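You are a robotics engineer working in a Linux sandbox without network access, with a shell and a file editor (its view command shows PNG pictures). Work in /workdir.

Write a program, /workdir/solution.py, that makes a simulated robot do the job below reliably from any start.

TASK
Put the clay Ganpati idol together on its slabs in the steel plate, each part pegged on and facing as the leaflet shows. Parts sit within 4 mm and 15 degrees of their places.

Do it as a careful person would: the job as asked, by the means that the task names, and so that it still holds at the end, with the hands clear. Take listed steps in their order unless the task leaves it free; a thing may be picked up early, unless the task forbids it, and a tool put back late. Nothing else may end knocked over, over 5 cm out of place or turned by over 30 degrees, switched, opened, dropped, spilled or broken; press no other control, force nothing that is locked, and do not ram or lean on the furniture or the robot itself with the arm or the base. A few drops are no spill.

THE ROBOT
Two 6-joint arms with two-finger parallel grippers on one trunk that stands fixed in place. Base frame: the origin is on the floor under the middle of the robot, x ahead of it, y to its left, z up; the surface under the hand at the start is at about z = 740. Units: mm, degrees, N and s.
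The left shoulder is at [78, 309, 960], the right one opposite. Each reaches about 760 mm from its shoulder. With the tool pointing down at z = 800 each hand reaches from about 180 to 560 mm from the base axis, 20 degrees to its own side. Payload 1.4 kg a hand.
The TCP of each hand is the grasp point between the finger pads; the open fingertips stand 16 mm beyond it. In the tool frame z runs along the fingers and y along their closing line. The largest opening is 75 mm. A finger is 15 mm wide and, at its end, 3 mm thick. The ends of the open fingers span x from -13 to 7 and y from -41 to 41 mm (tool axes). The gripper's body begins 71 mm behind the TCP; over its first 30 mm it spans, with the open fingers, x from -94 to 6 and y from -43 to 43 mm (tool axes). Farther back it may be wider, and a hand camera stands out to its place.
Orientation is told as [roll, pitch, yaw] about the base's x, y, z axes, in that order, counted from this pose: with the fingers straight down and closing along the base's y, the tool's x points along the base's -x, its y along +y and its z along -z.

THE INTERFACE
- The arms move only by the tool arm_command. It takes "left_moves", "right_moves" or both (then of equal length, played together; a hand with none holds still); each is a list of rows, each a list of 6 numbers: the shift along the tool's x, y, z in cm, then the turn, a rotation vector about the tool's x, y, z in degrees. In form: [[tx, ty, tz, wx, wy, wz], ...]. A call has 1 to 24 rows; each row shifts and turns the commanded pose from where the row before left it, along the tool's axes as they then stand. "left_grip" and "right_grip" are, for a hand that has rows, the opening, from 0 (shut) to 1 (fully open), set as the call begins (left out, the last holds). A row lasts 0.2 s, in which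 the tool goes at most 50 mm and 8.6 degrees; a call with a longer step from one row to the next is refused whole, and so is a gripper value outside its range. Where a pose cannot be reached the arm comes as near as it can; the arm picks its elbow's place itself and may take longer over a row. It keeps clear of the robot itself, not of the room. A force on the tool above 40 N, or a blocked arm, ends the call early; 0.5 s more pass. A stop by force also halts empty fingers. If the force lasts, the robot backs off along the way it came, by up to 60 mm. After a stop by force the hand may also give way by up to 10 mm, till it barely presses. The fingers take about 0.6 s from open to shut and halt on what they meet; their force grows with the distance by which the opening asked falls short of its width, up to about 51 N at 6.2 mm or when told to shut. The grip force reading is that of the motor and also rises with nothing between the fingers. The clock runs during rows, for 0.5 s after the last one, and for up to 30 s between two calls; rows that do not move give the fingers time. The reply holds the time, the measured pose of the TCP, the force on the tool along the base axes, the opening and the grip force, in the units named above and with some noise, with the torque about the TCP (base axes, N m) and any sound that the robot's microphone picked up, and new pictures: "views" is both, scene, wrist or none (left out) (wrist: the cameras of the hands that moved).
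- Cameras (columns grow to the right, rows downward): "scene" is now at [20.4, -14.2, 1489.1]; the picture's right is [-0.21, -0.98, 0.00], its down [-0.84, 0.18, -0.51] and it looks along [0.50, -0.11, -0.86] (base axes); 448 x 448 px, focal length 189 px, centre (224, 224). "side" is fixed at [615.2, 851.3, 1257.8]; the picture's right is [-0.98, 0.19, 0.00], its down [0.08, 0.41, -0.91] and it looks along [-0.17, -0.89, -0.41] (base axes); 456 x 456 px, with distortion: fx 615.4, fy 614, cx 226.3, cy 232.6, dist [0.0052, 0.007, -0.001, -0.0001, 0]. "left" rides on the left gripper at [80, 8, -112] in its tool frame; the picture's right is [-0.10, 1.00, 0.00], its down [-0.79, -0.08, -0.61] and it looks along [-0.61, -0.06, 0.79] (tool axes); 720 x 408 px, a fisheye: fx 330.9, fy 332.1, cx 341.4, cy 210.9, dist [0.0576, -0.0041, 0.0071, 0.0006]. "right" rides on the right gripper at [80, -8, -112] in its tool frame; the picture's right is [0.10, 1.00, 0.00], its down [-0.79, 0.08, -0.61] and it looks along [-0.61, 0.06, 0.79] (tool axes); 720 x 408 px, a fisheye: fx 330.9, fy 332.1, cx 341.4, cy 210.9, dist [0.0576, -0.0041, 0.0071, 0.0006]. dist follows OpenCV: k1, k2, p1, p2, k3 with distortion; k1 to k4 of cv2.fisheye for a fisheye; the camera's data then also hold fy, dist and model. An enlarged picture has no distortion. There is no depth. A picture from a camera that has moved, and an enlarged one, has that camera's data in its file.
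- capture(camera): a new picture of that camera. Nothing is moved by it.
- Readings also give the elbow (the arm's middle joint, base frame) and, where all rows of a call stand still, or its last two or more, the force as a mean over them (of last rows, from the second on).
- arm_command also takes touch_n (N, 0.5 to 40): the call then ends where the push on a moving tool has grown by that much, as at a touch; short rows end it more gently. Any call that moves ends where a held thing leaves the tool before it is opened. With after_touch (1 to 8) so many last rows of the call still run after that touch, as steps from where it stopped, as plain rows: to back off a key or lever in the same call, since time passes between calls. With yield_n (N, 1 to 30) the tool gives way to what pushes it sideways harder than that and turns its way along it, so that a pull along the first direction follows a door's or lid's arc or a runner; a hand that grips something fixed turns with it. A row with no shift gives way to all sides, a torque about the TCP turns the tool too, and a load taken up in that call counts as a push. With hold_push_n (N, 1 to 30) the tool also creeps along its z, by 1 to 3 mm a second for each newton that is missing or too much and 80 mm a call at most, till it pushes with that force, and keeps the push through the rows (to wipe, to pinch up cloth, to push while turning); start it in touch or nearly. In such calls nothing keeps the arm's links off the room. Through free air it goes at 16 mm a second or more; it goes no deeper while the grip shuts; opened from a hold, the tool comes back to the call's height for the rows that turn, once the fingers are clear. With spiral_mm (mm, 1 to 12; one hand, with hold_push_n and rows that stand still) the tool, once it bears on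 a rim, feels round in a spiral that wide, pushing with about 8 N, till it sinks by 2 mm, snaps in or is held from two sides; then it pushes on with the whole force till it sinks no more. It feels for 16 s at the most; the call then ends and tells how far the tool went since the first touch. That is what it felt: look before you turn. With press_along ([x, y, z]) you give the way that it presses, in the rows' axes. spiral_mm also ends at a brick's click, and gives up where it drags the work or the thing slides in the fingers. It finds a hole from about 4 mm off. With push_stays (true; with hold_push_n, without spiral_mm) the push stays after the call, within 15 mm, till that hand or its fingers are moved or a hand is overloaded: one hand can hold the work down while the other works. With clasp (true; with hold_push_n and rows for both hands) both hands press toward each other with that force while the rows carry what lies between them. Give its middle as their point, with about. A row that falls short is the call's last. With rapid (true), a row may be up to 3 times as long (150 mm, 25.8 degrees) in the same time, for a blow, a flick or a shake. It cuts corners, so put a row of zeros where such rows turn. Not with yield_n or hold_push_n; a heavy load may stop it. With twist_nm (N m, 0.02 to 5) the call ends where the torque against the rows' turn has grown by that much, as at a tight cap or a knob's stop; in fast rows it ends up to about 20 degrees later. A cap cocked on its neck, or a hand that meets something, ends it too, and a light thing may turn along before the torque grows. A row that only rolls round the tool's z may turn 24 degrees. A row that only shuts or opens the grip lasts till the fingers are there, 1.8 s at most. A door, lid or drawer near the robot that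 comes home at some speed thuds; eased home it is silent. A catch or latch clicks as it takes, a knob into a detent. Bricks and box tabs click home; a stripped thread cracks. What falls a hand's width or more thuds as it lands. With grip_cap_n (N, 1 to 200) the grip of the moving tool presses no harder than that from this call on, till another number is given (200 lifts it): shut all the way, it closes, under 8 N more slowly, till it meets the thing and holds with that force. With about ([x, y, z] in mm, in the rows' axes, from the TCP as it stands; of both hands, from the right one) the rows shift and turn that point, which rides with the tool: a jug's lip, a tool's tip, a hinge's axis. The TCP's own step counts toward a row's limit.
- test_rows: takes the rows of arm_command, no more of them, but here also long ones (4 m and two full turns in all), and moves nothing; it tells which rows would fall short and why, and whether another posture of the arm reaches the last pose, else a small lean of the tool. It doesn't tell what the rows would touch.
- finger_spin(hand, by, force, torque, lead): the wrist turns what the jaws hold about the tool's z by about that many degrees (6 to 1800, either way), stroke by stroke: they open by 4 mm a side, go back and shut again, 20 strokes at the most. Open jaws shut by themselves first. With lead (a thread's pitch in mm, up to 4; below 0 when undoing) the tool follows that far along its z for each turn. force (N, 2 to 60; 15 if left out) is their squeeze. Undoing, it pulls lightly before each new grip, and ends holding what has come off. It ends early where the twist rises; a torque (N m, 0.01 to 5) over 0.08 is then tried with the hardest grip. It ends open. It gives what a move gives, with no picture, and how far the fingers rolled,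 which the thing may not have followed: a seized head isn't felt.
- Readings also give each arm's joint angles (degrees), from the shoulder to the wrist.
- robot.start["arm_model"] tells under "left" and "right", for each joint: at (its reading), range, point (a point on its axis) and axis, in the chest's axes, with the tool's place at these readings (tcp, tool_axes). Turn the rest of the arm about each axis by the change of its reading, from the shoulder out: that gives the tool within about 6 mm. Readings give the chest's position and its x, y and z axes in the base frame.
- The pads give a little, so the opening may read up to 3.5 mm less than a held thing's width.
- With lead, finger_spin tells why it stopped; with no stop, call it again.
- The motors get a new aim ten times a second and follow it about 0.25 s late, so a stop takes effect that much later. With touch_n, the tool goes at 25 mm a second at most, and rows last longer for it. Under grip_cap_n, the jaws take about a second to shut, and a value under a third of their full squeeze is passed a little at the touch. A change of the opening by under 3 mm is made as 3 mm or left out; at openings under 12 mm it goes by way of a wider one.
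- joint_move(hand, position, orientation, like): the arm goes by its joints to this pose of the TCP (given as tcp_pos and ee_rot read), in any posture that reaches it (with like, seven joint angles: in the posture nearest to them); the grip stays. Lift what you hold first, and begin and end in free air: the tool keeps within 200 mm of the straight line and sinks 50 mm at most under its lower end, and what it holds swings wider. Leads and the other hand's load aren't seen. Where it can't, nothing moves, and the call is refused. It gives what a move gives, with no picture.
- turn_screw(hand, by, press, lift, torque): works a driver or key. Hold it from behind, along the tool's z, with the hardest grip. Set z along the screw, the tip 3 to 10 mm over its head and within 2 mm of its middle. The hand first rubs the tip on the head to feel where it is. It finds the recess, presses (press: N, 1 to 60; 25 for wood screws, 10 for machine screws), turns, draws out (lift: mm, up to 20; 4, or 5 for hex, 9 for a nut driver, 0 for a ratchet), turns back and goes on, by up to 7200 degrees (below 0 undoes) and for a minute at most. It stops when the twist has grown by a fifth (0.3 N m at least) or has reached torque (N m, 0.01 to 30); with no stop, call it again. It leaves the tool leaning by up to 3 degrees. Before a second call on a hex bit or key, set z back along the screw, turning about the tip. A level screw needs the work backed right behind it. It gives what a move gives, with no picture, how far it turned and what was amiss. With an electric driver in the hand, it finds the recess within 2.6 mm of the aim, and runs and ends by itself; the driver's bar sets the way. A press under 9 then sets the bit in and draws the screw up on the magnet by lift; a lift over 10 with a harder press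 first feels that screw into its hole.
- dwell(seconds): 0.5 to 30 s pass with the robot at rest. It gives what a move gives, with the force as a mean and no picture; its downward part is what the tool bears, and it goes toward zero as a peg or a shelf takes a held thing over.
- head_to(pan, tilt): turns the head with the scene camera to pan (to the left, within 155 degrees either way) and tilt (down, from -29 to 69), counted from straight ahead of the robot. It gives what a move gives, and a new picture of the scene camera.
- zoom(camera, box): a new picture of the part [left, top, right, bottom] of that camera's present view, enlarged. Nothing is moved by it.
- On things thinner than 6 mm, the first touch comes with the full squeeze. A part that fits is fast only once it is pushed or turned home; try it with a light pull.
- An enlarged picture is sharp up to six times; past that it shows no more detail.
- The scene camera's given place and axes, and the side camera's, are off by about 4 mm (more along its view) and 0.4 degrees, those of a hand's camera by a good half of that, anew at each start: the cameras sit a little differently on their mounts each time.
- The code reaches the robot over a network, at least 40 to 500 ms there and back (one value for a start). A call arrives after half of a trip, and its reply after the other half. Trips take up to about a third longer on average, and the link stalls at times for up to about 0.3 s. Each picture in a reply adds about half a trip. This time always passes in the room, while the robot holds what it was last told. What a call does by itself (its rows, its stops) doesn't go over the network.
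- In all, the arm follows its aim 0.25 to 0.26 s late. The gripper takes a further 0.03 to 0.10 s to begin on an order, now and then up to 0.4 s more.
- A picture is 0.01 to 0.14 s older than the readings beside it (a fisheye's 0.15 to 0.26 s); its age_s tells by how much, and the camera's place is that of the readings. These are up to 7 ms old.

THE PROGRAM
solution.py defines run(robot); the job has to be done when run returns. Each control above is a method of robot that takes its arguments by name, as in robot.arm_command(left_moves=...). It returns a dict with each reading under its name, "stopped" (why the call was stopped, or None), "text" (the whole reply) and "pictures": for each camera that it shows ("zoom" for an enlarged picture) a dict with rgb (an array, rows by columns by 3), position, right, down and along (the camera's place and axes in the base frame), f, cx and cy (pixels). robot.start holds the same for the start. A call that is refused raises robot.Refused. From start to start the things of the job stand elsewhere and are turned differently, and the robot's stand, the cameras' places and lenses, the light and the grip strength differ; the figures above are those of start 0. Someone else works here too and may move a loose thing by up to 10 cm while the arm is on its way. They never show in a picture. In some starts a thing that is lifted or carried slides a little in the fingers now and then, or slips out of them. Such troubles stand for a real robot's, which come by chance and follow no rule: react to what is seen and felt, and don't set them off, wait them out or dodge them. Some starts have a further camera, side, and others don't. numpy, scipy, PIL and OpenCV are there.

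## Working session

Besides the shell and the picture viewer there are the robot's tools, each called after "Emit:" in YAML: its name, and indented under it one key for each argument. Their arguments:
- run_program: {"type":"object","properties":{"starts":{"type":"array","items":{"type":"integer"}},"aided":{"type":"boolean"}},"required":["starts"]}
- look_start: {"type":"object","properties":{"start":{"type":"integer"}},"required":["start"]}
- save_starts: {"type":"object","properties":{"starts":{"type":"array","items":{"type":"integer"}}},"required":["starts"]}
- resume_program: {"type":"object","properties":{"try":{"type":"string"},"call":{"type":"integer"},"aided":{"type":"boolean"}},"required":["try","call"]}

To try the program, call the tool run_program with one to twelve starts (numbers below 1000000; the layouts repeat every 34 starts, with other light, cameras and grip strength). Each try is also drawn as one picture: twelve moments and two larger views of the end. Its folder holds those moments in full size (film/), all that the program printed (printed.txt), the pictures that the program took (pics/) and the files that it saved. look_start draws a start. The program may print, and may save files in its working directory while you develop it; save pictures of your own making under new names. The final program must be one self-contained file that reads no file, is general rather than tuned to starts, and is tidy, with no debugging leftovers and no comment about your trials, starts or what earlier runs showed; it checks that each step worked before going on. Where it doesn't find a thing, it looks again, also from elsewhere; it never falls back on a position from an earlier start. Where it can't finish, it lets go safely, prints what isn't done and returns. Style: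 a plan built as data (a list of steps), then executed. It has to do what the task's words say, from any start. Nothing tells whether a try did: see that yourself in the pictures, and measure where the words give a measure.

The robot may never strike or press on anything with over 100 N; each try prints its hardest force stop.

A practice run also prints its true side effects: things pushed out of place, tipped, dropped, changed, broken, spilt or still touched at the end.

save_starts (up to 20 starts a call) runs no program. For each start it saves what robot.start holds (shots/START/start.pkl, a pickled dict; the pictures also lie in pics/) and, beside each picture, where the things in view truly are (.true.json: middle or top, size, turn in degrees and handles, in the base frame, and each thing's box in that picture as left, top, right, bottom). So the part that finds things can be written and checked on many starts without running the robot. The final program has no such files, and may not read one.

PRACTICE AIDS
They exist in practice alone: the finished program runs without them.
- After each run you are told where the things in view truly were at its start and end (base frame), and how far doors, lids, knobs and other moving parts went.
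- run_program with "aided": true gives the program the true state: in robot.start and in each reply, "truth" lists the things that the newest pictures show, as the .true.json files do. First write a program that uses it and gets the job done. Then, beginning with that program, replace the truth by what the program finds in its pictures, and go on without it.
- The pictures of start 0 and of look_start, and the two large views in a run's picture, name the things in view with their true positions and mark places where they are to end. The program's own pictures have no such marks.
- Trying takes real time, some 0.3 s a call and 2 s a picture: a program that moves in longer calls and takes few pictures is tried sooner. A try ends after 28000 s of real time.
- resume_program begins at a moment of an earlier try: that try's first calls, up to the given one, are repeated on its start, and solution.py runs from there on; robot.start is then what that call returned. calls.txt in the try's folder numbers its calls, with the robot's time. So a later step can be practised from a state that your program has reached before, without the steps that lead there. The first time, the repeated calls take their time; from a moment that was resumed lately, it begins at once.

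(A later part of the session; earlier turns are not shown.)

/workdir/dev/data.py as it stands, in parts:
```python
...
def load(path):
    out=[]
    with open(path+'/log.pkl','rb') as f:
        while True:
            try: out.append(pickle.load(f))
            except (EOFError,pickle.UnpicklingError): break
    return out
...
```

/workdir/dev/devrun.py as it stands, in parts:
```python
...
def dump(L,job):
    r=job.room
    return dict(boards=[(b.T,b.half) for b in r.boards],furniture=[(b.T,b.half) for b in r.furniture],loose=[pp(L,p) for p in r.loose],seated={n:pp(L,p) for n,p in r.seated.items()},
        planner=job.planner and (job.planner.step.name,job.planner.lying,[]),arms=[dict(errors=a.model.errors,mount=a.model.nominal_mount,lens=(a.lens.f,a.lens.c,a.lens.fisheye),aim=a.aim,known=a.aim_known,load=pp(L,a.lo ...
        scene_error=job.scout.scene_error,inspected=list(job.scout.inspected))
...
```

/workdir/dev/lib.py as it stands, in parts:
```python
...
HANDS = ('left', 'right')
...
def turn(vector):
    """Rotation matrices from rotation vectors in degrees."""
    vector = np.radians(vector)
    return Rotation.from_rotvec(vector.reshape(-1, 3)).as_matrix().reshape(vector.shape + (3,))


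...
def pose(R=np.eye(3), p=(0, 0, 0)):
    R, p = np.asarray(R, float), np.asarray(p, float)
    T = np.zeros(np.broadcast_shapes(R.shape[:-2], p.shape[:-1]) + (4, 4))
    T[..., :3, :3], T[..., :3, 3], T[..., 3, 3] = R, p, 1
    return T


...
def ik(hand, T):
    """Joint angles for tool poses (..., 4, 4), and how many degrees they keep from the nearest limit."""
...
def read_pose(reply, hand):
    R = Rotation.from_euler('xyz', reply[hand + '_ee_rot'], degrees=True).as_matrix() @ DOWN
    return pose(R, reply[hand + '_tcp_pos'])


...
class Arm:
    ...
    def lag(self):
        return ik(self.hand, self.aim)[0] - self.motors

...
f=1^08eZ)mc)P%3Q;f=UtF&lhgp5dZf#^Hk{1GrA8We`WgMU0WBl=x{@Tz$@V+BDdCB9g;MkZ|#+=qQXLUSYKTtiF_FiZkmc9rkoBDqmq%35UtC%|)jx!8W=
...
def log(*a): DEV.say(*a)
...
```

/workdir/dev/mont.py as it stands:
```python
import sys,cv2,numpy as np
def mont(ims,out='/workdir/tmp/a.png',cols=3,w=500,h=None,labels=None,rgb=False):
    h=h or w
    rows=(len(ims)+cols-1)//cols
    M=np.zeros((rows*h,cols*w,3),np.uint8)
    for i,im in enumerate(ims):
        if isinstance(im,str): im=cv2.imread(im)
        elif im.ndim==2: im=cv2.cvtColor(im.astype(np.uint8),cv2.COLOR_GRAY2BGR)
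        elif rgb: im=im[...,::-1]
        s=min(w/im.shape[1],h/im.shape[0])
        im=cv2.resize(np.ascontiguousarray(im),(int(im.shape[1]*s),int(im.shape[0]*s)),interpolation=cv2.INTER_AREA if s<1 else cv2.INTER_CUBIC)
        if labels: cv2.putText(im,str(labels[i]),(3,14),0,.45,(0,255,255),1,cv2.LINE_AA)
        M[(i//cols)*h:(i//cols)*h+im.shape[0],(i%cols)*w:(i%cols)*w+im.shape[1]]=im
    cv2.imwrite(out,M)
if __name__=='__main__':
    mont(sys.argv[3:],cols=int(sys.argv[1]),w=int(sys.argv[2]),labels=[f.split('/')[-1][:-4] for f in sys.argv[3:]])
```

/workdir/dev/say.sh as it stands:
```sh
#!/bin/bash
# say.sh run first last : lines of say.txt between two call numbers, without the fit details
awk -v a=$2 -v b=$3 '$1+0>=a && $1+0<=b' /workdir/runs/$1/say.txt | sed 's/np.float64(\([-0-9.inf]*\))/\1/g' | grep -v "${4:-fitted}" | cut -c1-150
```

```bash
cd /workdir && bash dev/say.sh 020_start49 1363 2170 "xxx" | grep -v "seen \|direct\|detours" | cut -c1-140 | head -150
```

```text
1363 t1963 fitted idol [ 0.1  0.1 -0.2 -0.6 -0.7  0.3] cam [ 0.5 -0.8 -0.2] ('trunk', array([ 0.3, -2.4,  0.4,  0.4, -0.1, -0.7]))
1363 t1963 shares 0.86 0.89 [2.  2.2]
1363 t1963 STATE right ear cpu 267
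1376 t1977 PICK ear left 42 9
1383 t1997 sighted 0.99 [ 0.2 -1.7 -1.1] [ 0.   0.3 -0.3]
1391 t2007 sighted 0.99 [ 0.8 -0.2  0. ] [ 0.2  0.3 -0.2]
1401 t2023 TROUBLE right ear the fingers met something on their way
1403 t2025 STATE right ear cpu 280
1414 t2035 PICK ear left 52 5
1421 t2052 sighted 0.98 [ 0.9  1.1 -0.1] [ 1.  -0.7  0.5]
1427 t2060 sighted 0.98 [ 0.3  0.6 -0.3] [ 0.4 -0.1  0.1]
1435 t2076 gripped 52.1 0.0 31.1 [ 7.2  2.7 14.8]
1441 t2086 TROUBLE right ear the fingers did not close on it as they should
1443 t2088 STATE right ear cpu 293
1452 t2097 PICK ear left 41 26
1457 t2114 sighted 0.83 [ 0.4  0.6 -0.2] [-0.1  0.  -0.2]
1464 t2123 sighted 0.79 [0.2 0.5 0.2] [-0.   0.1 -0. ]
1472 t2136 gripped 40.9 38.5 16.6 [ 1.  -0.2  4.4]
1477 t2142 load 1 0.99 [0.5 0.7 0. ] [-0.3 -0.2 -0. ] 38.5
1477 t2142 STATE right ear cpu 305
1477 t2142 onward [(39.0, 'rest'), (11.0, 'pass')]
1485 t2154 load 1 0.99 [ 1.3  0.1 -0.2] [ 0.  -0.6 -0.5] 38.5
1496 t2166 sighted 0.77 [1.  0.6 2.2] [ 0.  -0.1 -0.2]
1505 t2182 sighted 0.82 [ 1.2 -0.5  0.4] [ 0.8 -0.1  0.1]
1510 t2189 sighted 0.76 [ 1.1 -0.6 -0.4] [0.2 0.1 0.1]
1521 t2203 gripped 5.0 5.9 24.2 [-0.4 -0.4  0.7]
1530 t2215 load 1 0.94 [ 0.4  0.4 -0.8] [1.9 1.2 0.8] 5.9
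1530 t2215 STATE right ear cpu 309
1530 t2215 onward [(1.0, 'seat')]
1543 t2238 load 1 0.97 [ 1.  -0.  -0.1] [-0.4 -1.1 -0.2] 5.9
1552 t2247 fitted idol [ 0.3 -0.2  0.   0.7  0.5  1.2] cam [-2.1 -0.2  0.9] ('load', array([-0.1,  1.1, -0.1,  0.5,  0.1, -0.2]))
1552 t2247 shares 0.9 0.87 [36.2  1.7  0.3]
1560 t2256 fitted idol [-0.  -0.1 -0.1  0.6 -0.6 -0.4] cam [-1.5 -0.9  0.6] ('load', array([ 0.4, -0.2, -0.1, -0.1,  0. ,  0.4]))
1560 t2256 shares 0.89 0.74 [17.2  1.5  0.5]
1568 t2270 lowered -0.92
1571 t2271 fitted idol [ 0.   0.1 -0.1 -0.5  0.1 -0.3] cam [-1.9 -0.4  0.4] ('load', array([ 0.1,  1.2, -0.1, -0. ,  0.1,  0.1]))
1571 t2271 shares 0.7 0.81 [-0.3  0.1  1.2]
1582 t2286 fitted idol [-0.1 -0.  -0.3  0.6 -0.5  0.1] cam [-1.2 -0.9  0.6] ('right ear', array([-1.9, -1.5,  1.9, -0.1, -0.1,  0.2]))
1582 t2286 shares 0.91 0.87 [2.4 3.8]
1582 t2286 STATE left ear cpu 321
1595 t2301 PICK ear right 5 48
1602 t2324 sighted 0.84 [ 1.3  0.2 -1.3] [-0.3  0.2 -0.3]
1609 t2332 sighted 0.9 [-1.2 -1.1  0.5] [-0.1  0.1 -0.1]
1615 t2341 gripped 5.0 10.4 19.6 [ 0.8 -0.6 -1.7]
1621 t2349 load 14 0.75 [-0.5  0.2  0.9] [-0.9 -1.4  1.3] 10.3
1621 t2349 STATE left ear cpu 334
1621 t2349 onward [(0.8, 'seat')]
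1633 t2367 load 14 0.25 [ 0.2  1.1 -0.9] [0.4 0.3 3.4] 10.3
1633 t2367 TROUBLE left ear it has slid in the fingers
1634 t2368 STOPPED stopped in row 1 (right hand): the held thing left the tool; the commanded pose is now the measured one
1635 t2369 STATE left ear cpu 335
1666 t2414 fitted idol [-0.2  0.   0.1 -1.1 -1.4  0.8] cam [-2.4 -2.8  0.6] [ 1.  -2.2  0.5] [ 0.2 -1.5  0.7] ('right ear', array([-0.7,  1.
1666 t2414 AUDIT right bolster 0.84 [0.4 1.2]; left bolster 0.93 [0.2 0.9]; belly 0.76 [0.8 0.4]; right leg 0.74 [0.4 0.4]; left leg 0.86 [1
1666 t2414 STATE left ear cpu 340
1678 t2434 fitted idol [ 0.1  0.   0.2  0.2  0.3 -0.3] cam [ 0.4 -0.5  0. ]
1678 t2434 TROUBLE left ear there is no way to take it
1680 t2448 STATE left ear cpu 352
1689 t2458 fitted idol [ 0.1  0.2 -0.  -0.   1.  -0.3] cam [ 0.4  0.5 -0.6]
1689 t2458 TROUBLE left ear there is no way to take it
1691 t2473 STATE left ear cpu 365
1701 t2485 fitted idol [-0.  -0.1 -0.1  0.3 -0.2  0.2] cam [ 0.3  0.3 -0.7]
1739 t2541 PICK ear right 15 33
1746 t2564 sighted 0.76 [-0.1 -1.4 -1.2] [ 1.1 -0.2 -0.4]
1752 t2571 sighted 0.64 [ 0.6  1.4 -0.2] [ 0.2 -0.1 -0.2]
1760 t2584 gripped 15.3 13.8 17.1 [-1.5 -1.8  2.2]
1767 t2593 load 1 0.9 [1.5 1.7 0.8] [ 1.   2.8 -5.7] 13.9
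1767 t2593 STATE left ear cpu 400
1767 t2593 onward [(37.3, 'rest'), (9.9, 'pass')]
1773 t2602 load 1 0.98 [-0.8  1.6 -0.2] [-2.1  1.6 -1.9] 13.9
1780 t2611 sighted 0.89 [-1.2  0.6 -1.6] [ 0.2 -1.   1.1]
1786 t2619 sighted 0.84 [-1.1  0.1 -0.1] [0.3 0.1 0.1]
1796 t2634 TROUBLE left ear the fingers met something on their way
1798 t2636 STATE left ear cpu 402
1798 t2636 onward [(37.3, 'rest'), (10.0, 'pass')]
1804 t2645 load 1 0.97 [0.5 0.2 0.7] [ 0.2  0.6 -0.1] 13.8
1811 t2652 sighted 0.8 [-1.7 -0.6 -3.6] [ 1.1 -0.4  0.6]
1816 t2661 sighted 0.97 [-0.8 -0.2 -1. ] [0.2 0.4 0.1]
1822 t2668 sighted 0.96 [-0.   0.  -0.2] [-0.1 -0.1 -0. ]
1829 t2679 gripped 5.0 4.6 16.6 [-0.2  0.8  1.4]
1839 t2692 load 1 1.0 [ 0.5 -0.5 -0.8] [ 1.8 -0.7 -1.1] 4.3
1839 t2692 STATE left ear cpu 405
1839 t2692 onward [(1.2, 'seat')]
1847 t2702 load 14 0.64 [ 2.7  0.1 -0. ] [0.6 1.1 0.3] 4.3
1855 t2711 fitted idol [-0.1 -0.2  0.1 -0.3  0.4  1.2] cam [-0.1  1.5  1.2] ('load', array([ 0.6,  0.3,  1. , -0.6,  0.5,  1.2]))
1855 t2711 shares 0.93 0.88 [30.5  7.4  2.8]
1864 t2721 fitted idol [-0.1  0.  -0.1 -0.2 -0.2 -0.4] cam [-0.   1.3  0.7] ('load', array([-0.3,  0.2,  0.3, -0. , -0. ,  0.2]))
1864 t2721 shares 0.83 0.81 [18.   2.9  0.4]
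1872 t2735 lowered 6.74
1876 t2738 fitted idol [-0.2 -0.2  0.1  1.1  0.7  0.3] cam [0.6 1.8 1. ] ('load', array([-0.6, -0.8,  0.2, -0.2, -0.1,  0.2]))
1876 t2738 shares 0.86 0.81 [5.8 0.8 1.2]
1885 t2750 fitted idol [ 0.1  0.2 -0.1 -0.   0.2 -0.1] cam [0.7 2.  1. ] ('load', array([-0.2,  1. ,  0.2, -0.1, -0. ,  0.1]))
1885 t2750 shares 0.87 0.81 [20.5  4.1  1.2]
1895 t2774 lowered 11.83
1898 t2775 fitted idol [ 0.1  0.1  0.   0.3 -0.1 -0.1] cam [0.9 1.9 0.7] ('load', array([-0.4, -0. ,  0.1,  0.1, -0. ,  0.1]))
1898 t2775 shares 0.89 0.82 [12.5  2.6  0.9]
1905 t2785 fitted idol [ 0.   0.  -0.  -0.8 -0.4  0.4] cam [-0.1  2.2  1.1] ('load', array([-0. ,  0.3, -0.3,  0.2,  0. , -0.2]))
1905 t2785 shares 0.9 0.86 [19.2  4.1  0.4]
1913 t2800 lowered 10.94
1916 t2801 fitted idol [-0.1 -0.   0.4  0.6 -0.2 -0.4] cam [0.  2.2 0.8] ('load', array([-0.5, -0.4,  0.2, -0.5, -0.1,  0.3]))
1916 t2801 shares 0.89 0.86 [11.7  2.5  1.4]
1921 t2808 fitted idol [ 0.1  0.1 -0.  -0.5 -0.2  0.1] cam [-0.1  2.   0.9] ('load', array([ 0.1,  0.4, -0.2,  0.3, -0. , -0.3]))
1921 t2808 shares 0.92 0.84 [19.   4.   0.5]
1932 t2830 lowered 11.41
1935 t2831 fitted idol [ 0.1  0.   0.2  0.7  0.2 -0.4] cam [0.2 2.4 0.7] ('load', array([-0.3, -0.3,  0.4, -0.2,  0.1,  0.4]))
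1935 t2831 shares 0.88 0.8 [12.3  1.4  1.4]
1942 t2841 fitted idol [ 0.   0.1  0.  -0.4  0.   0.4] cam [0.1 2.1 1. ] ('load', array([ 0.1,  0.3, -0.2,  0.2, -0.1, -0.2]))
1942 t2841 shares 0.89 0.78 [20.6  4.2  0.7]
1950 t2857 lowered 11.88
1953 t2858 fitted idol [-0.1 -0.1  0.1  0.1  0.2 -0.2] cam [0.3 2.1 0.7] ('load', array([-0.5,  0.1,  0.4, -0.1,  0. ,  0.1]))
1953 t2858 shares 0.92 0.85 [12.6  3.1  1. ]
1958 t2864 fitted idol [-0.   0.1 -0.1 -0.2  0.1  0.3] cam [0.  2.1 1. ] ('load', array([ 0.1, -0.1, -0.2,  0.1, -0.1, -0.1]))
1958 t2864 shares 0.91 0.85 [18.6  3.1  0.3]
1966 t2879 lowered 6.83
1970 t2882 fitted idol [-0.1 -0.1  0.3  0.1  0.1  0.2] cam [-0.1  2.2  1.5] ('load', array([-0.5, -0.1,  0.3, -0.2,  0.3, -0.6]))
1970 t2882 shares 0.85 0.86 [6.9 1.3 0.8]
1976 t2892 TROUBLE left ear it does not go onto its peg
1978 t2893 STATE left ear cpu 419
1998 t2921 fitted idol [ 0.3 -0.1 -0.8 -0.6 -0.6 -1.4] cam [-0.9  0.4 -0.3] [-0.7 -0.8 -1. ] ('right ear', array([ 0.2,  0.4, -0. , -0.4, -0
1998 t2921 AUDIT right bolster 0.91 [0.4 1. ]; left bolster 0.92 [0.3 1.1]; belly 0.90 [0.6 0.2]; right leg 0.85 [0.4 0.4]; left leg 0.88 [0
1998 t2921 STATE left ear cpu 426
1998 t2921 onward [(1.3, 'seat')]
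2003 t2928 load 1 0.76 [ 1.  -1.1 -0.7] [ 0.8  0.8 -2.7] 4.2
2012 t2936 fitted idol [-0.2 -0.1  0.1  0.8  0.6  1.1] cam [ 1.1 -0.1  1.1] ('load', array([ 1.6, -1.5,  0.8, -0.4,  0.5, -0.1]))
2012 t2936 shares 0.87 0.95 [36.1  5.6  3.2]
2021 t2948 fitted idol [-0.2 -0.1 -0.  -0.4 -0.3 -0.2] cam [ 0.7 -0.3  0.9] ('load', array([ 0.5,  0. , -0.2, -0.1, -0. ,  0. ]))
2021 t2948 shares 0.89 0.89 [17.4  3.3  0.7]
2027 t2959 lowered 11.16
2030 t2960 fitted idol [-0.  -0.   0.3  1.3  0.4 -0.1] cam [1.2 0.  1.1] ('load', array([ 0.1, -0.2, -0.6, -0.5, -0. ,  0.4]))
2030 t2960 shares 0.9 0.83 [11.3  1.9  1. ]
2037 t2969 fitted idol [ 0.1  0.1  0.1 -1.1 -0.5  0.4] cam [ 0.6 -0.4  1.2] ('load', array([ 0.1,  0. ,  0.6,  0.4,  0.1, -0.5]))
2037 t2969 shares 0.89 0.87 [20.1  3.4  0.7]
2047 t2990 lowered 8.81
2050 t2991 fitted idol [-0.2 -0.1 -0.1  1.3  0.9 -0.2] cam [1.6 0.3 1.2] ('load', array([ 0.1, -0.2, -0.2, -0.4, -0.1,  0.4]))
2050 t2991 shares 0.92 0.86 [8.6 0.6 0.7]
2057 t3000 fitted idol [ 0.1  0.  -0.1 -0.3  0.1 -0.2] cam [1.5 0.5 0.8] ('load', array([-0.1,  0.2,  0.3,  0.2,  0. , -0.1]))
2057 t3000 shares 0.9 0.87 [19.2  3.6  0.3]
2065 t3019 lowered 11.24
2068 t3020 fitted idol [ 0.   0.   0.2  0.5 -0.1 -0.2] cam [1.7 0.5 0.6] ('load', array([ 0.3, -0.2, -0.4, -0.2, -0. ,  0.1]))
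2068 t3020 shares 0.88 0.82 [12.4  3.6  0.9]
2074 t3028 fitted idol [ 0.1  0.   0.1 -1.1 -0.8  0.6] cam [ 0.6 -0.2  1.2] ('load', array([ 0. ,  0.1,  0.2,  0.4,  0.2, -0.4]))
2074 t3028 shares 0.93 0.93 [19.6  4.   0.3]
2082 t3047 lowered 11.22
2085 t3048 fitted idol [-0.1 -0.1 -0.   0.8  0.6 -0.3] cam [1.3 0.4 0.9] ('load', array([ 0.2, -0.3, -0.2, -0.3, -0.2,  0.4]))
2085 t3048 shares 0.9 0.88 [12.3  2.5  0.8]
2090 t3054 fitted idol [ 0.   0.  -0.  -0.2  0.   0.1] cam [1.2 0.4 0.9] ('load', array([-0.3,  0.6,  0.5,  0.1,  0.1, -0.1]))
2090 t3054 shares 0.92 0.9 [19.   3.4  0.9]
2097 t3070 lowered 11.22
2100 t3070 fitted idol [-0.1 -0.   0.   0.2  0.  -0.2] cam [1.3 0.5 0.8] ('load', array([-0.2, -0.2, -0.4, -0.1, -0.1,  0.2]))
2100 t3070 shares 0.92 0.81 [12.6  3.1  0.5]
2105 t3076 fitted idol [ 0.   0.   0.1 -0.9 -0.6  0.3] cam [0.5 0.1 1. ] ('load', array([ 0.1,  0.2,  0.2,  0.2,  0.1, -0.2]))
```

```bash
cd /workdir && cat dev/show.py | head -30; python dev/show.py 020_start49 c 1855 1935 | cut -c1-100
```

```text
"""python dev/show.py run n1 n2 ...: draws the fits logged at those call numbers;  c a b: creep lines"""
import sys; sys.path.insert(0,'/workdir/dev')
from data import *
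import lib
def body(t): return Body(getattr(lib,t[0]).solid,t[1])
def view_of(d):
    v=View(cv2.imdecode(d['jpg'],1),d['T'],d['f'],d['c']); v.hand=d['hand']; v.hidden_by=[body(t) for t in d['hidden']]; return v
def score(sh):
    for n in sh.rims:
        _,_,uv,d=sh.traced(n); m,s=nearest_edges(sh.picture,uv,d,.9); sh.matches[n]=1.5*np.array([(np.minimum(2*s,1)*np.exp(-(m/.9)**4)).sum(),len(uv)])
def shot_of(s):
    sh=Shot(view_of(s['view']),(),{n:(getattr(lib,k).solid,(T,)) for n,(k,T) in s['things'].items()},[body(t) for t in s['blockers']]); sh.trace(1.5); score(sh); return sh
def draw(sh,size=380):
    im=sh.picture.rgb.copy(); k=size/im.shape[1]; im=cv2.resize(im,(size,size),interpolation=cv2.INTER_AREA if k<1 else cv2.INTER_LINEAR)
    for n in sh.rims:
        _,_,uv,d=sh.traced(n); m,s=nearest_edges(sh.picture,uv,d,.9)
        for p,a in zip(uv,(s>.2)&(abs(m)<.8)): cv2.circle(im,tuple((p*k*16-8).astype(int)),10,(0,255,0) if a else (255,0,0),-1,cv2.LINE_AA,4)
    return im
def sheet(ims,cols=4,out='/workdir/tmp/a.png'):
    cols=min(cols,len(ims)); ims=ims+[ims[0]*0]*(-len(ims)%cols); cv2.imwrite(out,np.concatenate([np.concatenate(ims[i:i+cols],1) for i in range(0,len(ims),cols)])[...,::-1])
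if __name__=='__main__':
    L=load('/workdir/runs/'+sys.argv[1])
    if sys.argv[2]=='c':
        for e in L:
            if e['_name']=='creep' and int(sys.argv[3])<=e['_n']<=int(sys.argv[4]): l,a,p,f=e['v']; print(e['_n'],'%.1f'%l,a,'%.1f'%p,f)
    else:
        ims=[]
        for e in L:
            if 'shots' in e and str(e['_n']) in sys.argv[2:]:
                for s in e['shots'][-2:]: im=draw(shot_of(s)); cv2.putText(im,'%d %s'%(e['_n'],e['_name']),(4,14),0,.45,(255,255,0)); ims.append(im)
1856 14.4 4.257267673173051 0.0 [ 0.3 -1.2 -0.3]
1857 4.7 3.266725420610217 -3.7 [-1.4  1.3  0.4]
1858 2.5 2.7164826551476504 -1.2 [-0.3 -0.4 -0.3]
1859 -1.4 1.6446119203280123 -2.6 [ 2.  -1.   0.2]
1860 1.7 1.8416524703302146 0.5 [-1.1 -0.3 -1.2]
1861 -1.8 0.7079097433293239 -1.3 [-0.6 -0.9  0.2]
1864 19.0 2.7403216149205547 0.0 [0.3 0.1 0.1]
1865 17.0 0.9713301995044192 0.2 [-0.9  0.6 -0.5]
1866 13.4 1.717400962008339 -1.3 [-0.6  0.5  0.3]
1867 13.1 0.8696220034056524 0.6 [ 0.6 -0.7  1.5]
1868 13.0 1.1164066382075466 2.7 [ 0.7 -1.1  1.1]
1869 10.7 1.1817026667856612 2.5 [ 0.9 -0.9 -0.1]
1870 9.3 1.4121110541376876 3.3 [-1.6  0.3  0.2]
1871 7.7 1.4250663211652717 4.0 [-0.5 -0.8  0.1]
1876 13.5 1.6593169154384158 0.0 [-0.7 -0.2 -0.3]
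1877 10.2 1.5206807402502571 -0.2 [ 3.  -2.9  0.9]
1878 7.4 0.2569457661770335 -0.1 [ 0.5 -0.3 -0.2]
1879 6.8 0.8965600546128052 2.4 [-0.4  0.6  0.6]
1880 5.2 1.420386501119237 3.7 [ 0.1 -0.2 -0.9]
1881 2.0 1.2890921721192796 3.5 [-1.  -0.8 -0.3]
1882 -0.8 1.4789635324988566 2.6 [-0.2 -0.3 -0.6]
1885 21.3 3.2222866022758514 0.0 [-0.1 -0.1 -0.5]
1886 15.8 1.1154252121611443 -3.3 [-0.9 -0.2 -0.5]
1887 19.9 1.0690644731826962 0.8 [ 0.6 -0.3 -0.5]
1888 15.7 1.4416436208079335 -1.2 [ 0.1 -0.5 -0.6]
1889 16.4 0.21978775154605606 -0.5 [ 0.3  0.3 -1.5]
1890 15.0 0.8376034274900059 -0.4 [ 1.2 -1.2  0.1]
1891 14.7 0.6104486058471407 -0.7 [-0.7 -0.7  0.3]
1892 13.9 0.5977427395505923 0.7 [ 2.  -1.2 -0.1]
1893 13.3 0.7079291195885307 2.3 [ 1.2 -0.7  0. ]
1894 12.8 0.9477859613607218 4.0 [-0.2 -0.5  1.3]
1898 6.8 2.871319060794134 0.0 [-0.3 -0.3  0. ]
1899 3.6 0.9077728307761455 -0.2 [-0.2 -0.6  1.1]
1900 1.2 1.754818098194897 0.4 [-2.9  0.6 -1.4]
1901 0.9 2.799690784699843 1.4 [-2.3  1.4 -1.1]
1902 -0.1 1.434921690140812 0.3 [ 0.9 -0.8  0.1]
1905 20.2 4.092714917983507 0.0 [ 1.  -0.8 -0.2]
1906 17.9 1.3657466687328712 -0.1 [-1.6  1.2  0. ]
1907 15.6 1.278925825321571 -0.2 [ 0.4 -0.6  0.2]
1908 13.6 1.4307513543201986 -2.2 [ 0.7 -0.8  0.5]
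1909 12.9 1.9841398247118336 -0.7 [ 0.4 -0.2  1.4]
1910 12.6 1.288852398088781 1.2 [-0.3 -0.1  0.5]
1911 12.4 1.47962868543515 3.2 [0.7 0.4 1.8]
1912 11.9 1.9108160511910244 4.9 [ 0.4 -0.1  1.3]
1916 7.6 2.4795742213959713 0.0 [-0.1 -0.2  0.1]
1917 6.8 1.3860927069640394 2.2 [ 0.4 -0.4 -0.5]
1918 0.6 1.4469650083823749 -0.9 [-0.2 -0.1 -0.2]
1921 19.9 3.8915229502543225 0.0 [-0.2 -0.  -0.1]
1922 18.1 2.3955107337279524 0.3 [-0.7  0.1  0.6]
1923 15.9 0.927448640656818 0.3 [-0.6 -0.3  0.1]
1924 15.0 1.993890319680655 -0.5 [-2.3  1.4  0. ]
1925 16.3 1.2100254845601934 0.7 [ 0.2  0.2 -0.4]
1926 15.2 0.9440676707599617 1.0 [-1.   0.  -0.5]
1927 14.7 1.0237462553338028 0.5 [ 0.1 -0.5  0.2]
1928 13.4 0.1742253564052408 -0.7 [ 1.  -0.3  0.2]
1929 12.8 0.9431997067198613 0.8 [ 0.2 -0.1  0.7]
1930 12.3 1.949837701276571 2.5 [-0.4 -0.8  2. ]
1931 12.4 1.6222193031380925 4.8 [ 0.8 -0.6  1.1]
1935 7.0 2.4611071361239265 0.0 [-0.1 -0.2  0.1]
```

```bash
cd /workdir && cat src/20_kinematics.py; cat dev/data.py | head -40
```

```text
# ======================================================================== kinematics

SHOULDER = {'left': np.array([60.0, 300.0, 960.0]), 'right': np.array([60.0, -300.0, 960.0])}
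JOINTS = ((2, (0, 0, 0)), (1, (20, 0, 0)), (1, (0, 0, 264)), (1, (245, 0, 60)), (2, (74, 0, 0)), (0, (0, 0, 0)))
LIMITS = np.array([[-148, 148], [-88, 118], [2, 175], [-88, 88], [-88, 88], [-118, 118.0]])
FLANGE = pose([[0, 0, 1], [0, 1, 0], [-1, 0, 0]], (166.3, 0, -44))
DOWN = np.diag([-1.0, 1.0, -1.0])
LINK_MASSES = ((1, (0, 0, 132), 1.5), (2, (130, 0, 50), 1.0), (3, (50, 0, 20), 0.45), (4, (10, 0, 0), 0.4),
               (5, (70, 0, 0), 0.7))
HOME_JOINTS = np.array([0, 11, 109, 60, 0, 0.0])


def link_frames(hand, q):
    """Frames of the six links and of the tool for joint angles (..., 6)."""
    q = np.radians(np.asarray(q, float) - [0, 0, 90, 0, 0, 0])
    T, frames = pose(p=SHOULDER[hand]), []
    for k, (axis, offset) in enumerate(JOINTS):
        J = pose(p=np.broadcast_to(offset, q.shape[:-1] + (3,)))
        i, j = (axis + 1) % 3, (axis + 2) % 3
        J[..., i, i] = J[..., j, j] = np.cos(q[..., k])
        J[..., j, i] = np.sin(q[..., k])
        J[..., i, j] = -J[..., j, i]
        T = T @ J
        frames.append(T)
    return frames + [T @ FLANGE]


def fk(hand, q):
    return link_frames(hand, q)[-1]


def ik(hand, T):
    """Joint angles for tool poses (..., 4, 4), and how many degrees they keep from the nearest limit."""
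    R, p = T[..., :3, :3], T[..., :3, 3]
    w = p - 166.3 * R[..., 2] - 44 * R[..., 0] - SHOULDER[hand]
    q1 = np.arctan2(w[..., 1], w[..., 0])
    M = R @ FLANGE[:3, :3].T
    c, s = np.cos(q1)[..., None], np.sin(q1)[..., None]
    n0, n1, n2 = c * M[..., 0, :] + s * M[..., 1, :], c * M[..., 1, :] - s * M[..., 0, :], M[..., 2, :]
    q5 = np.arcsin(np.clip(n1[..., 0], -1, 1))
    q6 = np.arctan2(-n1[..., 2], n1[..., 1])
    pitch = np.arctan2(-n2[..., 0], n0[..., 0])
    r = np.hypot(w[..., 0], w[..., 1]) - 20 - 74 * np.cos(pitch)
    h = w[..., 2] + 74 * np.sin(pitch)
    upper, fore = 264.0, np.hypot(245, 60)
    cos_bend = (r * r + h * h - upper ** 2 - fore ** 2) / (2 * upper * fore)
    bend = np.arccos(np.clip(cos_bend, -1, 1))
    q2 = np.arctan2(r, h) - np.arctan2(fore * np.sin(bend), upper + fore * np.cos(bend))
    q3 = bend + np.arctan2(60, 245)
    q4 = (pitch - q2 - q3 + 1.5 * np.pi) % (2 * np.pi) - np.pi
    q = np.degrees(np.stack([q1, q2, q3, q4, q5, q6], -1))
    margin = np.minimum(q - LIMITS[:, 0], LIMITS[:, 1] - q).min(-1)
    stretch = np.where(cos_bend < 1, np.degrees(bend) - 12, -12 - 100 * (cos_bend - 1))
    return q, np.minimum(margin, stretch)


def gravity(hand, q, masses):
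    """The torques at the joints from masses (link, centre, kg)."""
    frames, torque = link_frames(hand, q), np.zeros(np.shape(q))
    for link, centre, mass in masses:
        for j, (axis, _) in enumerate(JOINTS[:link + 1]):
            lever = apply(frames[link], centre) - frames[j][..., :3, 3]
            torque[..., j] += 0.00981 * mass * np.cross(lever, frames[j][..., :3, axis])[..., 2]
    return torque


def sag(hand, q):
    """How far the links hang off their motors' angles under their own weight, in degrees."""
    torque = gravity(hand, q, LINK_MASSES)
    return (torque * [0, 0.059, 0.025, 0.40, 0.50, 0] + np.tanh(torque / 0.05) * [0, 0, 0, 0.10, 0.11, 0]
            + (q - HOME_JOINTS) * [0, 0.0037, 0.0052, 0.0039, 0.0022, 0] + [0, -0.56, 0.08, 0.23, 0, 0])


def backlash(lag):
    """How far the links trail their motors, from how far the motors trail their command."""
    return np.clip(lag, -0.4, 0.4) * [-0.38, -0.07, 0, 0, 0, 0] + np.tanh(lag / 0.05) * [0, 0, 0, 0, 0.03, -0.07]


def read_pose(reply, hand):
    R = Rotation.from_euler('xyz', reply[hand + '_ee_rot'], degrees=True).as_matrix() @ DOWN
    return pose(R, reply[hand + '_tcp_pos'])


class ArmModel:
    """Where an arm truly is. Its errors: six joint zeros, a shift of the shoulder, the seat of the camera."""
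    SPREAD = np.array([0.5, 0.35, 0.4, 2.4, 2.0, 2.5, 1.3, 1.3, 1.3, 0.12, 0.12, 0.12, 1.3, 1.3, 3.4])

    def __init__(self, hand, nominal_mount):
        self.hand, self.nominal_mount = hand, nominal_mount
        self.set(np.zeros(15))

    def set(self, errors):
        self.errors, self.zeros = errors, errors[:6]
        home = fk(self.hand, [HOME_JOINTS, HOME_JOINTS + self.zeros])[:, :3, 3]
        self.shift = errors[6:9] + home[0] - home[1] + [0, 1.1 * SIDE[self.hand], 1.5]
        self.mount = self.nominal_mount @ nudge(errors[9:])

    def links(self, q):
        return [shifted(T, self.shift) for T in link_frames(self.hand, q)]

    def tool(self, q):
        """The tool's pose at true joint angles."""
        return shifted(fk(self.hand, q), self.shift)

    def motors(self, q):
        """What the motors read at true joint angles."""
        return q - self.zeros - sag(self.hand, q - self.zeros)

    def solve(self, T):
        """True joint angles for true tool poses, and the margin that the motors then keep from their limits."""
        q, margin = ik(self.hand, shifted(T, -self.shift))
        motors = q - self.zeros
        limit = np.minimum(motors - LIMITS[:, 0], LIMITS[:, 1] - motors).min(-1)
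        return q, np.minimum(np.minimum(limit, motors[..., 2] - 26), margin + 2)

import sys,pickle,time; sys.path.insert(0,'/workdir/dev')
from lib import *
from mont import mont
np.set_printoptions(precision=1,suppress=True,linewidth=200)
STARTS=[0,1,3,4,5,6,7,10,14,15,17,19]
KIND={1:'belly',2:'chest',3:'rleg',4:'bless',5:'bolster',6:'ear',7:'lleg',8:'open',9:'bolster',10:'ear',11:'head',12:'trunk',13:'crown',14:'modak',15:'mouse',16:'halo'}
def mkview(d,img=True): return View(cv2.imdecode(d['png'],1) if img else None,d['T'],d['f'],d['c'])
def start_data(s):
    D=pickle.load(open(f'/workdir/tmp/views_{s}.pkl','rb')); t=D['truth']; o=t[8]
    c=np.array(o['centre'])+rot(Z,o['yaw']+90)@[236,-13,0]
    D['truth']=t+[dict(name='halo',centre=[c[0],c[1],831],yaw=o['yaw'],tilt=0)]
    return D
def upright(v,c,half,size=300,up=Z):
    c=np.asarray(c,float); z=unit(c-v.eye); R=frame(z,np.cross(z,up))
    f=size/2/half*norm(c-v.eye); K=np.array([[f,0,size/2-.5],[0,f,size/2-.5],[0,0,1]]); K0=np.array([[v.f[0],0,v.c[0]-.5],[0,v.f[1],v.c[1]-.5],[0,0,1]])
    im=cv2.warpPerspective(cv2.GaussianBlur(v.rgb,(0,0),max(.3,v.f[0]/f*.4)),K@R.T@v.T[:3,:3]@np.linalg.inv(K0),(size,size))
    return View(im,pose(R,v.eye),f,(size/2,size/2))
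def load(path):
    out=[]
    with open(path+'/log.pkl','rb') as f:
        while True:
            try: out.append(pickle.load(f))
            except (EOFError,pickle.UnpicklingError): break
    return out
def vw(e,k=None):
    p=e['pictures'][k or next(iter(e['pictures']))]; return View.of({**p,'rgb':cv2.imdecode(p['rgb'],1)})
```

```bash
cd /workdir && mkdir -p tmp/lag && cat > tmp/lag1.py <<'E'
import sys; sys.path.insert(0,'/workdir/dev')
from data import *
import lib,glob
for run in sys.argv[1:]:
    out=[]; aim={h:None for h in HANDS}; loadk={h:None for h in HANDS}
    with open('/workdir/runs/%s/log.pkl'%run,'rb') as f:
        while True:
            try: e=pickle.load(f)
            except Exception: break
            n=e['_name']
            if n=='state':
                for h,a in zip(HANDS,e['state']['arms']):
                    if a['known']: aim[h]=a['aim']
            elif n=='joint_move':
                a=e['_args']; h=a['hand']; aim[h]=read_pose({h+'_ee_rot':a['orientation'],h+'_tcp_pos':a['position']},h)
            elif n=='arm_command':
                a=e['_args']; h='left' if 'left_moves' in a else 'right'; rows=np.array(a[h+'_moves'])
                if aim[h] is None: continue
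                for r in rows: aim[h]=aim[h]@pose(turn(r[3:]),10*r[:3])
                if e.get('stopped') or 'out of reach' in e.get('text',''): aim[h]=None; continue
                out.append(dict(n=e['_n'],t=e['t'],h=h,rows=len(rows),moved=bool(abs(rows).sum()),aim=ik(h,aim[h])[0],m=ik(h,read_pose(e,h))[0],gap=e[h+'_finger_gap'],ff=e[h+'_finger_force'],F=e[h+'_ft_force']))
    pickle.dump(out,open('/workdir/tmp/lag/%s.pkl'%run,'wb')); print(run,len(out))
E
python tmp/lag1.py 020_start35 020_start36 020_start37 020_start42 020_start44 020_start48 020_start49 020_start51
cat > tmp/lag2.py <<'E'
import sys; sys.path.insert(0,'/workdir/dev')
from data import *
import glob
np.set_printoptions(precision=2,suppress=True,linewidth=200)
for fn in sorted(glob.glob('/workdir/tmp/lag/*.pkl')):
    D=pickle.load(open(fn,'rb'))
    for h in HANDS:
        d=[e for e in D if e['h']==h]
        A=np.array([e['aim'] for e in d]); M=np.array([e['m'] for e in d]); mv=np.array([e['moved'] for e in d]); empty=np.array([e['ff']<5 for e in d])
        dM=np.diff(M,axis=0); lag=(A-M)[1:]; ok=mv[1:]&empty[1:]
        res=[];
        for j in range(6):
            p=ok&(dM[:,j]>0.15)&(dM[:,j]<1.5); m=ok&(dM[:,j]<-0.15)&(dM[:,j]>-1.5)
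            res.append('%5.2f/%5.2f(%.2f)'%(np.median(lag[p,j]),np.median(lag[m,j]),1.48*np.median(abs(lag[p,j]-np.median(lag[p,j])))))
        print(fn[-6:-4],h[0],*res)
E
python tmp/lag2.py
```

```text
020_start35 1911
020_start36 1599
020_start37 1443
020_start42 1662
020_start44 1800
020_start48 1753
020_start49 1508
020_start51 1417
35 l  0.14/-0.11(0.10)  0.37/-0.50(0.18)  0.18/-0.22(0.21)  0.04/-0.09(0.28)  0.17/-0.21(0.22)  0.18/-0.16(0.13)
35 r  0.12/-0.12(0.08)  0.33/-0.38(0.19)  0.08/-0.18(0.26)  0.07/-0.05(0.19)  0.23/-0.18(0.14)  0.13/-0.19(0.20)
36 l  0.08/-0.11(0.10)  0.32/-0.39(0.20)  0.12/-0.07(0.23)  0.09/-0.26(0.27)  0.12/-0.17(0.15)  0.17/-0.26(0.21)
36 r  0.15/-0.13(0.08)  0.39/-0.47(0.16)  0.07/-0.16(0.26)  0.11/-0.19(0.27)  0.14/-0.19(0.09)  0.19/-0.20(0.19)
37 l  0.12/-0.13(0.09)  0.36/-0.48(0.14)  0.16/-0.22(0.20)  0.06/-0.06(0.28)  0.07/-0.18(0.11)  0.19/-0.14(0.17)
37 r  0.13/-0.14(0.08)  0.35/-0.43(0.15)  0.08/-0.20(0.19)  0.10/-0.13(0.27)  0.13/-0.16(0.16)  0.16/-0.12(0.15)
42 l  0.12/-0.12(0.12)  0.34/-0.54(0.13)  0.05/-0.27(0.33)  0.05/-0.13(0.30)  0.17/-0.14(0.17)  0.20/-0.13(0.16)
42 r  0.15/-0.12(0.08)  0.33/-0.46(0.13)  0.13/-0.16(0.30)  0.06/-0.14(0.34)  0.11/-0.22(0.16)  0.16/-0.19(0.17)
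44 l  0.13/-0.11(0.08)  0.28/-0.45(0.16)  0.06/-0.07(0.23)  0.05/-0.20(0.12)  0.22/-0.16(0.17)  0.14/-0.16(0.15)
44 r  0.14/-0.16(0.09)  0.35/-0.38(0.14)  0.10/-0.19(0.17)  0.15/-0.27(0.19)  0.22/-0.18(0.18)  0.15/-0.17(0.18)
48 l  0.29/-0.09(0.14)  0.38/-0.29(0.22)  0.05/-0.19(0.22)  0.08/-0.03(0.24)  0.10/-0.15(0.16)  0.03/-0.12(0.23)
48 r  0.13/-0.10(0.09)  0.36/-0.39(0.21)  0.10/-0.17(0.23)  0.14/-0.19(0.29)  0.11/-0.22(0.16)  0.22/-0.22(0.22)
49 l  0.16/-0.13(0.11)  0.48/-0.42(0.23)  0.28/-0.01(0.26) -0.12/-0.42(0.40)  0.07/-0.21(0.17)  0.05/-0.34(0.20)
49 r  0.09/-0.17(0.10)  0.33/-0.62(0.20)  0.14/-0.06(0.34) -0.20/-0.32(0.51)  0.24/-0.04(0.27)  0.10/-0.24(0.15)
51 l  0.15/-0.13(0.11)  0.35/-0.48(0.14)  0.04/-0.16(0.21)  0.01/-0.14(0.26)  0.12/-0.18(0.18)  0.26/-0.08(0.29)
51 r  0.13/-0.15(0.08)  0.33/-0.40(0.14)  0.18/-0.15(0.32)  0.09/-0.23(0.25)  0.14/-0.17(0.18)  0.17/-0.16(0.16)
```

```bash
cd /workdir && cat > tmp/lag3.py <<'E'
import sys; sys.path.insert(0,'/workdir/dev')
from data import *
np.set_printoptions(precision=2,suppress=True,linewidth=200,formatter={'float':lambda x:'%5.2f'%x})
D=pickle.load(open('/workdir/tmp/lag/%s.pkl'%sys.argv[1],'rb')); a,b=int(sys.argv[2]),int(sys.argv[3]); last={}
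for e in D:
    p=last.get(e['h']); last[e['h']]=e
    if a<=e['n']<=b and p: print(e['n'],e['h'][0],e['rows'],int(e['moved']),'%.1f'%(e['t']-p['t']),'daim',e['aim']-p['aim'],'dm',e['m']-p['m'],'lag',e['aim']-e['m'])
print(p['m'])
E
python tmp/lag3.py 020_start49 1876 1915
```

```text
1877 l 6 1 3.1 daim [-0.11  0.95 -2.68  3.52  0.27  0.60] dm [-0.01  0.71 -2.68  3.07  0.06  0.82] lag [-0.13  0.25 -0.30  0.56  0.34 -0.30]
1878 l 9 1 2.4 daim [ 0.13 -0.97 -0.36  0.61 -0.01 -0.61] dm [ 0.03 -0.19 -0.65  1.31  0.05 -0.10] lag [-0.04 -0.53 -0.02 -0.14  0.29 -0.81]
1879 l 4 1 1.4 daim [ 0.01 -0.18 -0.33  0.51 -0.03 -0.10] dm [ 0.00 -0.18  0.12  0.21  0.01 -0.08] lag [-0.04 -0.53 -0.47  0.15  0.25 -0.82]
1880 l 4 1 1.5 daim [-0.02 -0.15 -0.42  0.49  0.00 -0.09] dm [ 0.01 -0.06 -0.36  0.64 -0.06  0.06] lag [-0.07 -0.61 -0.54 -0.00  0.32 -0.97]
1881 l 4 1 1.4 daim [-0.07 -0.16 -0.36  0.40  0.09 -0.10] dm [-0.05 -0.08 -0.67  0.84  0.08 -0.01] lag [-0.09 -0.70 -0.23 -0.44  0.33 -1.06]
1882 l 4 1 1.5 daim [ 0.10 -0.11 -0.21  0.07 -0.09 -0.09] dm [ 0.12 -0.11 -0.36  0.37 -0.06 -0.42] lag [-0.11 -0.70 -0.07 -0.74  0.30 -0.73]
1883 l 2 0 1.0 daim [ 0.00  0.00  0.00  0.00  0.00  0.00] dm [ 0.02  0.01 -0.00  0.00 -0.01  0.01] lag [-0.13 -0.71 -0.07 -0.74  0.31 -0.75]
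1886 l 16 1 5.3 daim [ 0.49  0.95  1.76 -1.97 -1.43  0.02] dm [ 0.23  0.09  1.63 -2.28 -0.67 -0.46] lag [ 0.13  0.15  0.06 -0.43 -0.44 -0.27]
1887 l 12 1 3.0 daim [-0.14 -0.72 -0.48 -0.11  0.02  0.05] dm [ 0.08 -0.19 -0.34  0.01 -0.34 -0.02] lag [-0.09 -0.38 -0.08 -0.56 -0.08 -0.19]
1888 l 13 1 3.2 daim [-0.25  0.71  0.80 -0.42  0.51  0.02] dm [-0.08  0.13  0.68 -0.56  0.09  0.18] lag [-0.26  0.20  0.04 -0.42  0.34 -0.35]
1889 l 7 1 2.1 daim [-0.02 -0.21 -0.52  0.27 -0.04 -0.14] dm [-0.11  0.02 -0.22  0.08  0.13 -0.28] lag [-0.17 -0.03 -0.26 -0.23  0.16 -0.21]
1890 l 7 1 2.0 daim [ 0.19  0.20  0.74 -0.65 -0.33  0.35] dm [ 0.14  0.06  0.31 -0.40 -0.14  0.09] lag [-0.11  0.11  0.18 -0.48 -0.03  0.05]
1891 l 5 1 1.7 daim [-0.21 -0.12 -0.52  0.41  0.39  0.09] dm [-0.09  0.03 -0.00 -0.04  0.02  0.14] lag [-0.24 -0.03 -0.34 -0.03  0.34  0.01]
1892 l 8 1 2.2 daim [ 0.01  0.35  0.74 -0.79 -0.04 -0.42] dm [-0.09  0.01  0.21 -0.25  0.03  0.13] lag [-0.14  0.30  0.19 -0.57  0.27 -0.55]
1893 l 5 1 1.6 daim [ 0.15  0.17  0.30 -0.42 -0.18  0.21] dm [ 0.14  0.06  0.05 -0.07 -0.04 -0.01] lag [-0.12  0.42  0.44 -0.92  0.14 -0.33]
1894 l 4 1 1.5 daim [ 0.00  0.13  0.28 -0.39  0.00  0.01] dm [ 0.01  0.09  0.02 -0.24 -0.03  0.05] lag [-0.13  0.46  0.71 -1.07  0.17 -0.37]
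1895 l 6 1 1.8 daim [ 0.18 -0.50 -0.70  0.89 -0.20  0.44] dm [ 0.19 -0.06  0.16 -0.21 -0.44  0.16] lag [-0.14  0.02 -0.15  0.03  0.41 -0.08]
1896 l 2 0 1.1 daim [ 0.00  0.00  0.00  0.00  0.00  0.00] dm [ 0.01 -0.09  0.15 -0.14  0.08 -0.05] lag [-0.14  0.10 -0.30  0.17  0.33 -0.03]
1899 l 6 1 3.0 daim [-0.20  0.65 -1.98  2.34  0.01 -0.37] dm [-0.19  0.29 -1.86  2.60  0.16  0.14] lag [-0.16  0.47 -0.42 -0.09  0.19 -0.55]
1900 l 7 1 2.0 daim [ 0.12 -0.50 -0.44  0.51 -0.38 -0.07] dm [-0.06  0.02 -0.68  0.86 -0.22  0.06] lag [ 0.02 -0.06 -0.18 -0.43  0.03 -0.69]
1901 l 6 1 1.9 daim [ 0.27 -0.36  0.03 -0.33  0.40 -0.08] dm [ 0.36 -0.03  0.10 -0.46  0.06 -0.44] lag [-0.08 -0.39 -0.25 -0.29  0.37 -0.33]
1902 l 5 1 1.6 daim [-0.43  0.01 -0.14  0.43  0.01  0.24] dm [-0.25 -0.25  0.29 -0.24  0.23 -0.07] lag [-0.26 -0.13 -0.67  0.37  0.16 -0.03]
1903 l 2 0 1.0 daim [ 0.00  0.00  0.00  0.00  0.00  0.00] dm [ 0.00  0.00  0.00  0.00  0.00  0.00] lag [-0.26 -0.13 -0.67  0.37  0.16 -0.03]
1906 l 9 1 3.9 daim [ 0.09  1.01  0.01 -0.87 -0.52  0.38] dm [ 0.07  0.70 -0.80  0.49 -0.42  0.55] lag [-0.24  0.17  0.14 -0.99  0.06 -0.20]
1907 l 3 1 1.2 daim [-0.03 -0.45  0.92 -0.56  0.28 -0.42] dm [-0.04 -0.05  0.58 -0.63  0.11 -0.09] lag [-0.23 -0.23  0.49 -0.93  0.23 -0.54]
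1908 l 3 1 1.3 daim [-0.01  0.07  0.02 -0.11 -0.23 -0.05] dm [-0.01 -0.01  0.51 -0.50  0.01 -0.01] lag [-0.23 -0.15  0.00 -0.54 -0.00 -0.59]
1909 l 8 1 2.2 daim [ 0.17  0.49  0.27 -0.39 -0.00  0.24] dm [ 0.12  0.04  0.29 -0.59 -0.08  0.02] lag [-0.18  0.30 -0.02 -0.33  0.08 -0.37]
1910 l 4 1 1.4 daim [ 0.01  0.11  0.31 -0.42 -0.00  0.01] dm [-0.03  0.04  0.14 -0.40 -0.13  0.03] lag [-0.15  0.36  0.16 -0.36  0.20 -0.39]
1911 l 4 1 1.5 daim [-0.01  0.13  0.27 -0.40  0.00 -0.01] dm [ 0.02  0.01  0.19 -0.44 -0.10 -0.07] lag [-0.17  0.49  0.24 -0.32  0.31 -0.33]
1912 l 4 1 1.4 daim [ 0.00  0.13  0.28 -0.39  0.00  0.00] dm [-0.02  0.04  0.26 -0.73 -0.09 -0.03] lag [-0.14  0.57  0.26  0.02  0.40 -0.29]
1913 l 7 1 2.1 daim [ 0.20 -0.62 -0.22 -0.23 -0.42  0.36] dm [ 0.16  0.01 -0.21  0.51 -0.16  0.25] lag [-0.10 -0.06  0.25 -0.72  0.13 -0.18]
1914 l 2 0 1.0 daim [ 0.00  0.00  0.00  0.00  0.00  0.00] dm [ 0.00  0.00  0.00  0.00  0.00  0.00] lag [-0.10 -0.06  0.25 -0.72  0.13 -0.18]
[-1.40 57.83 58.49 80.34 50.52 103.16]
```

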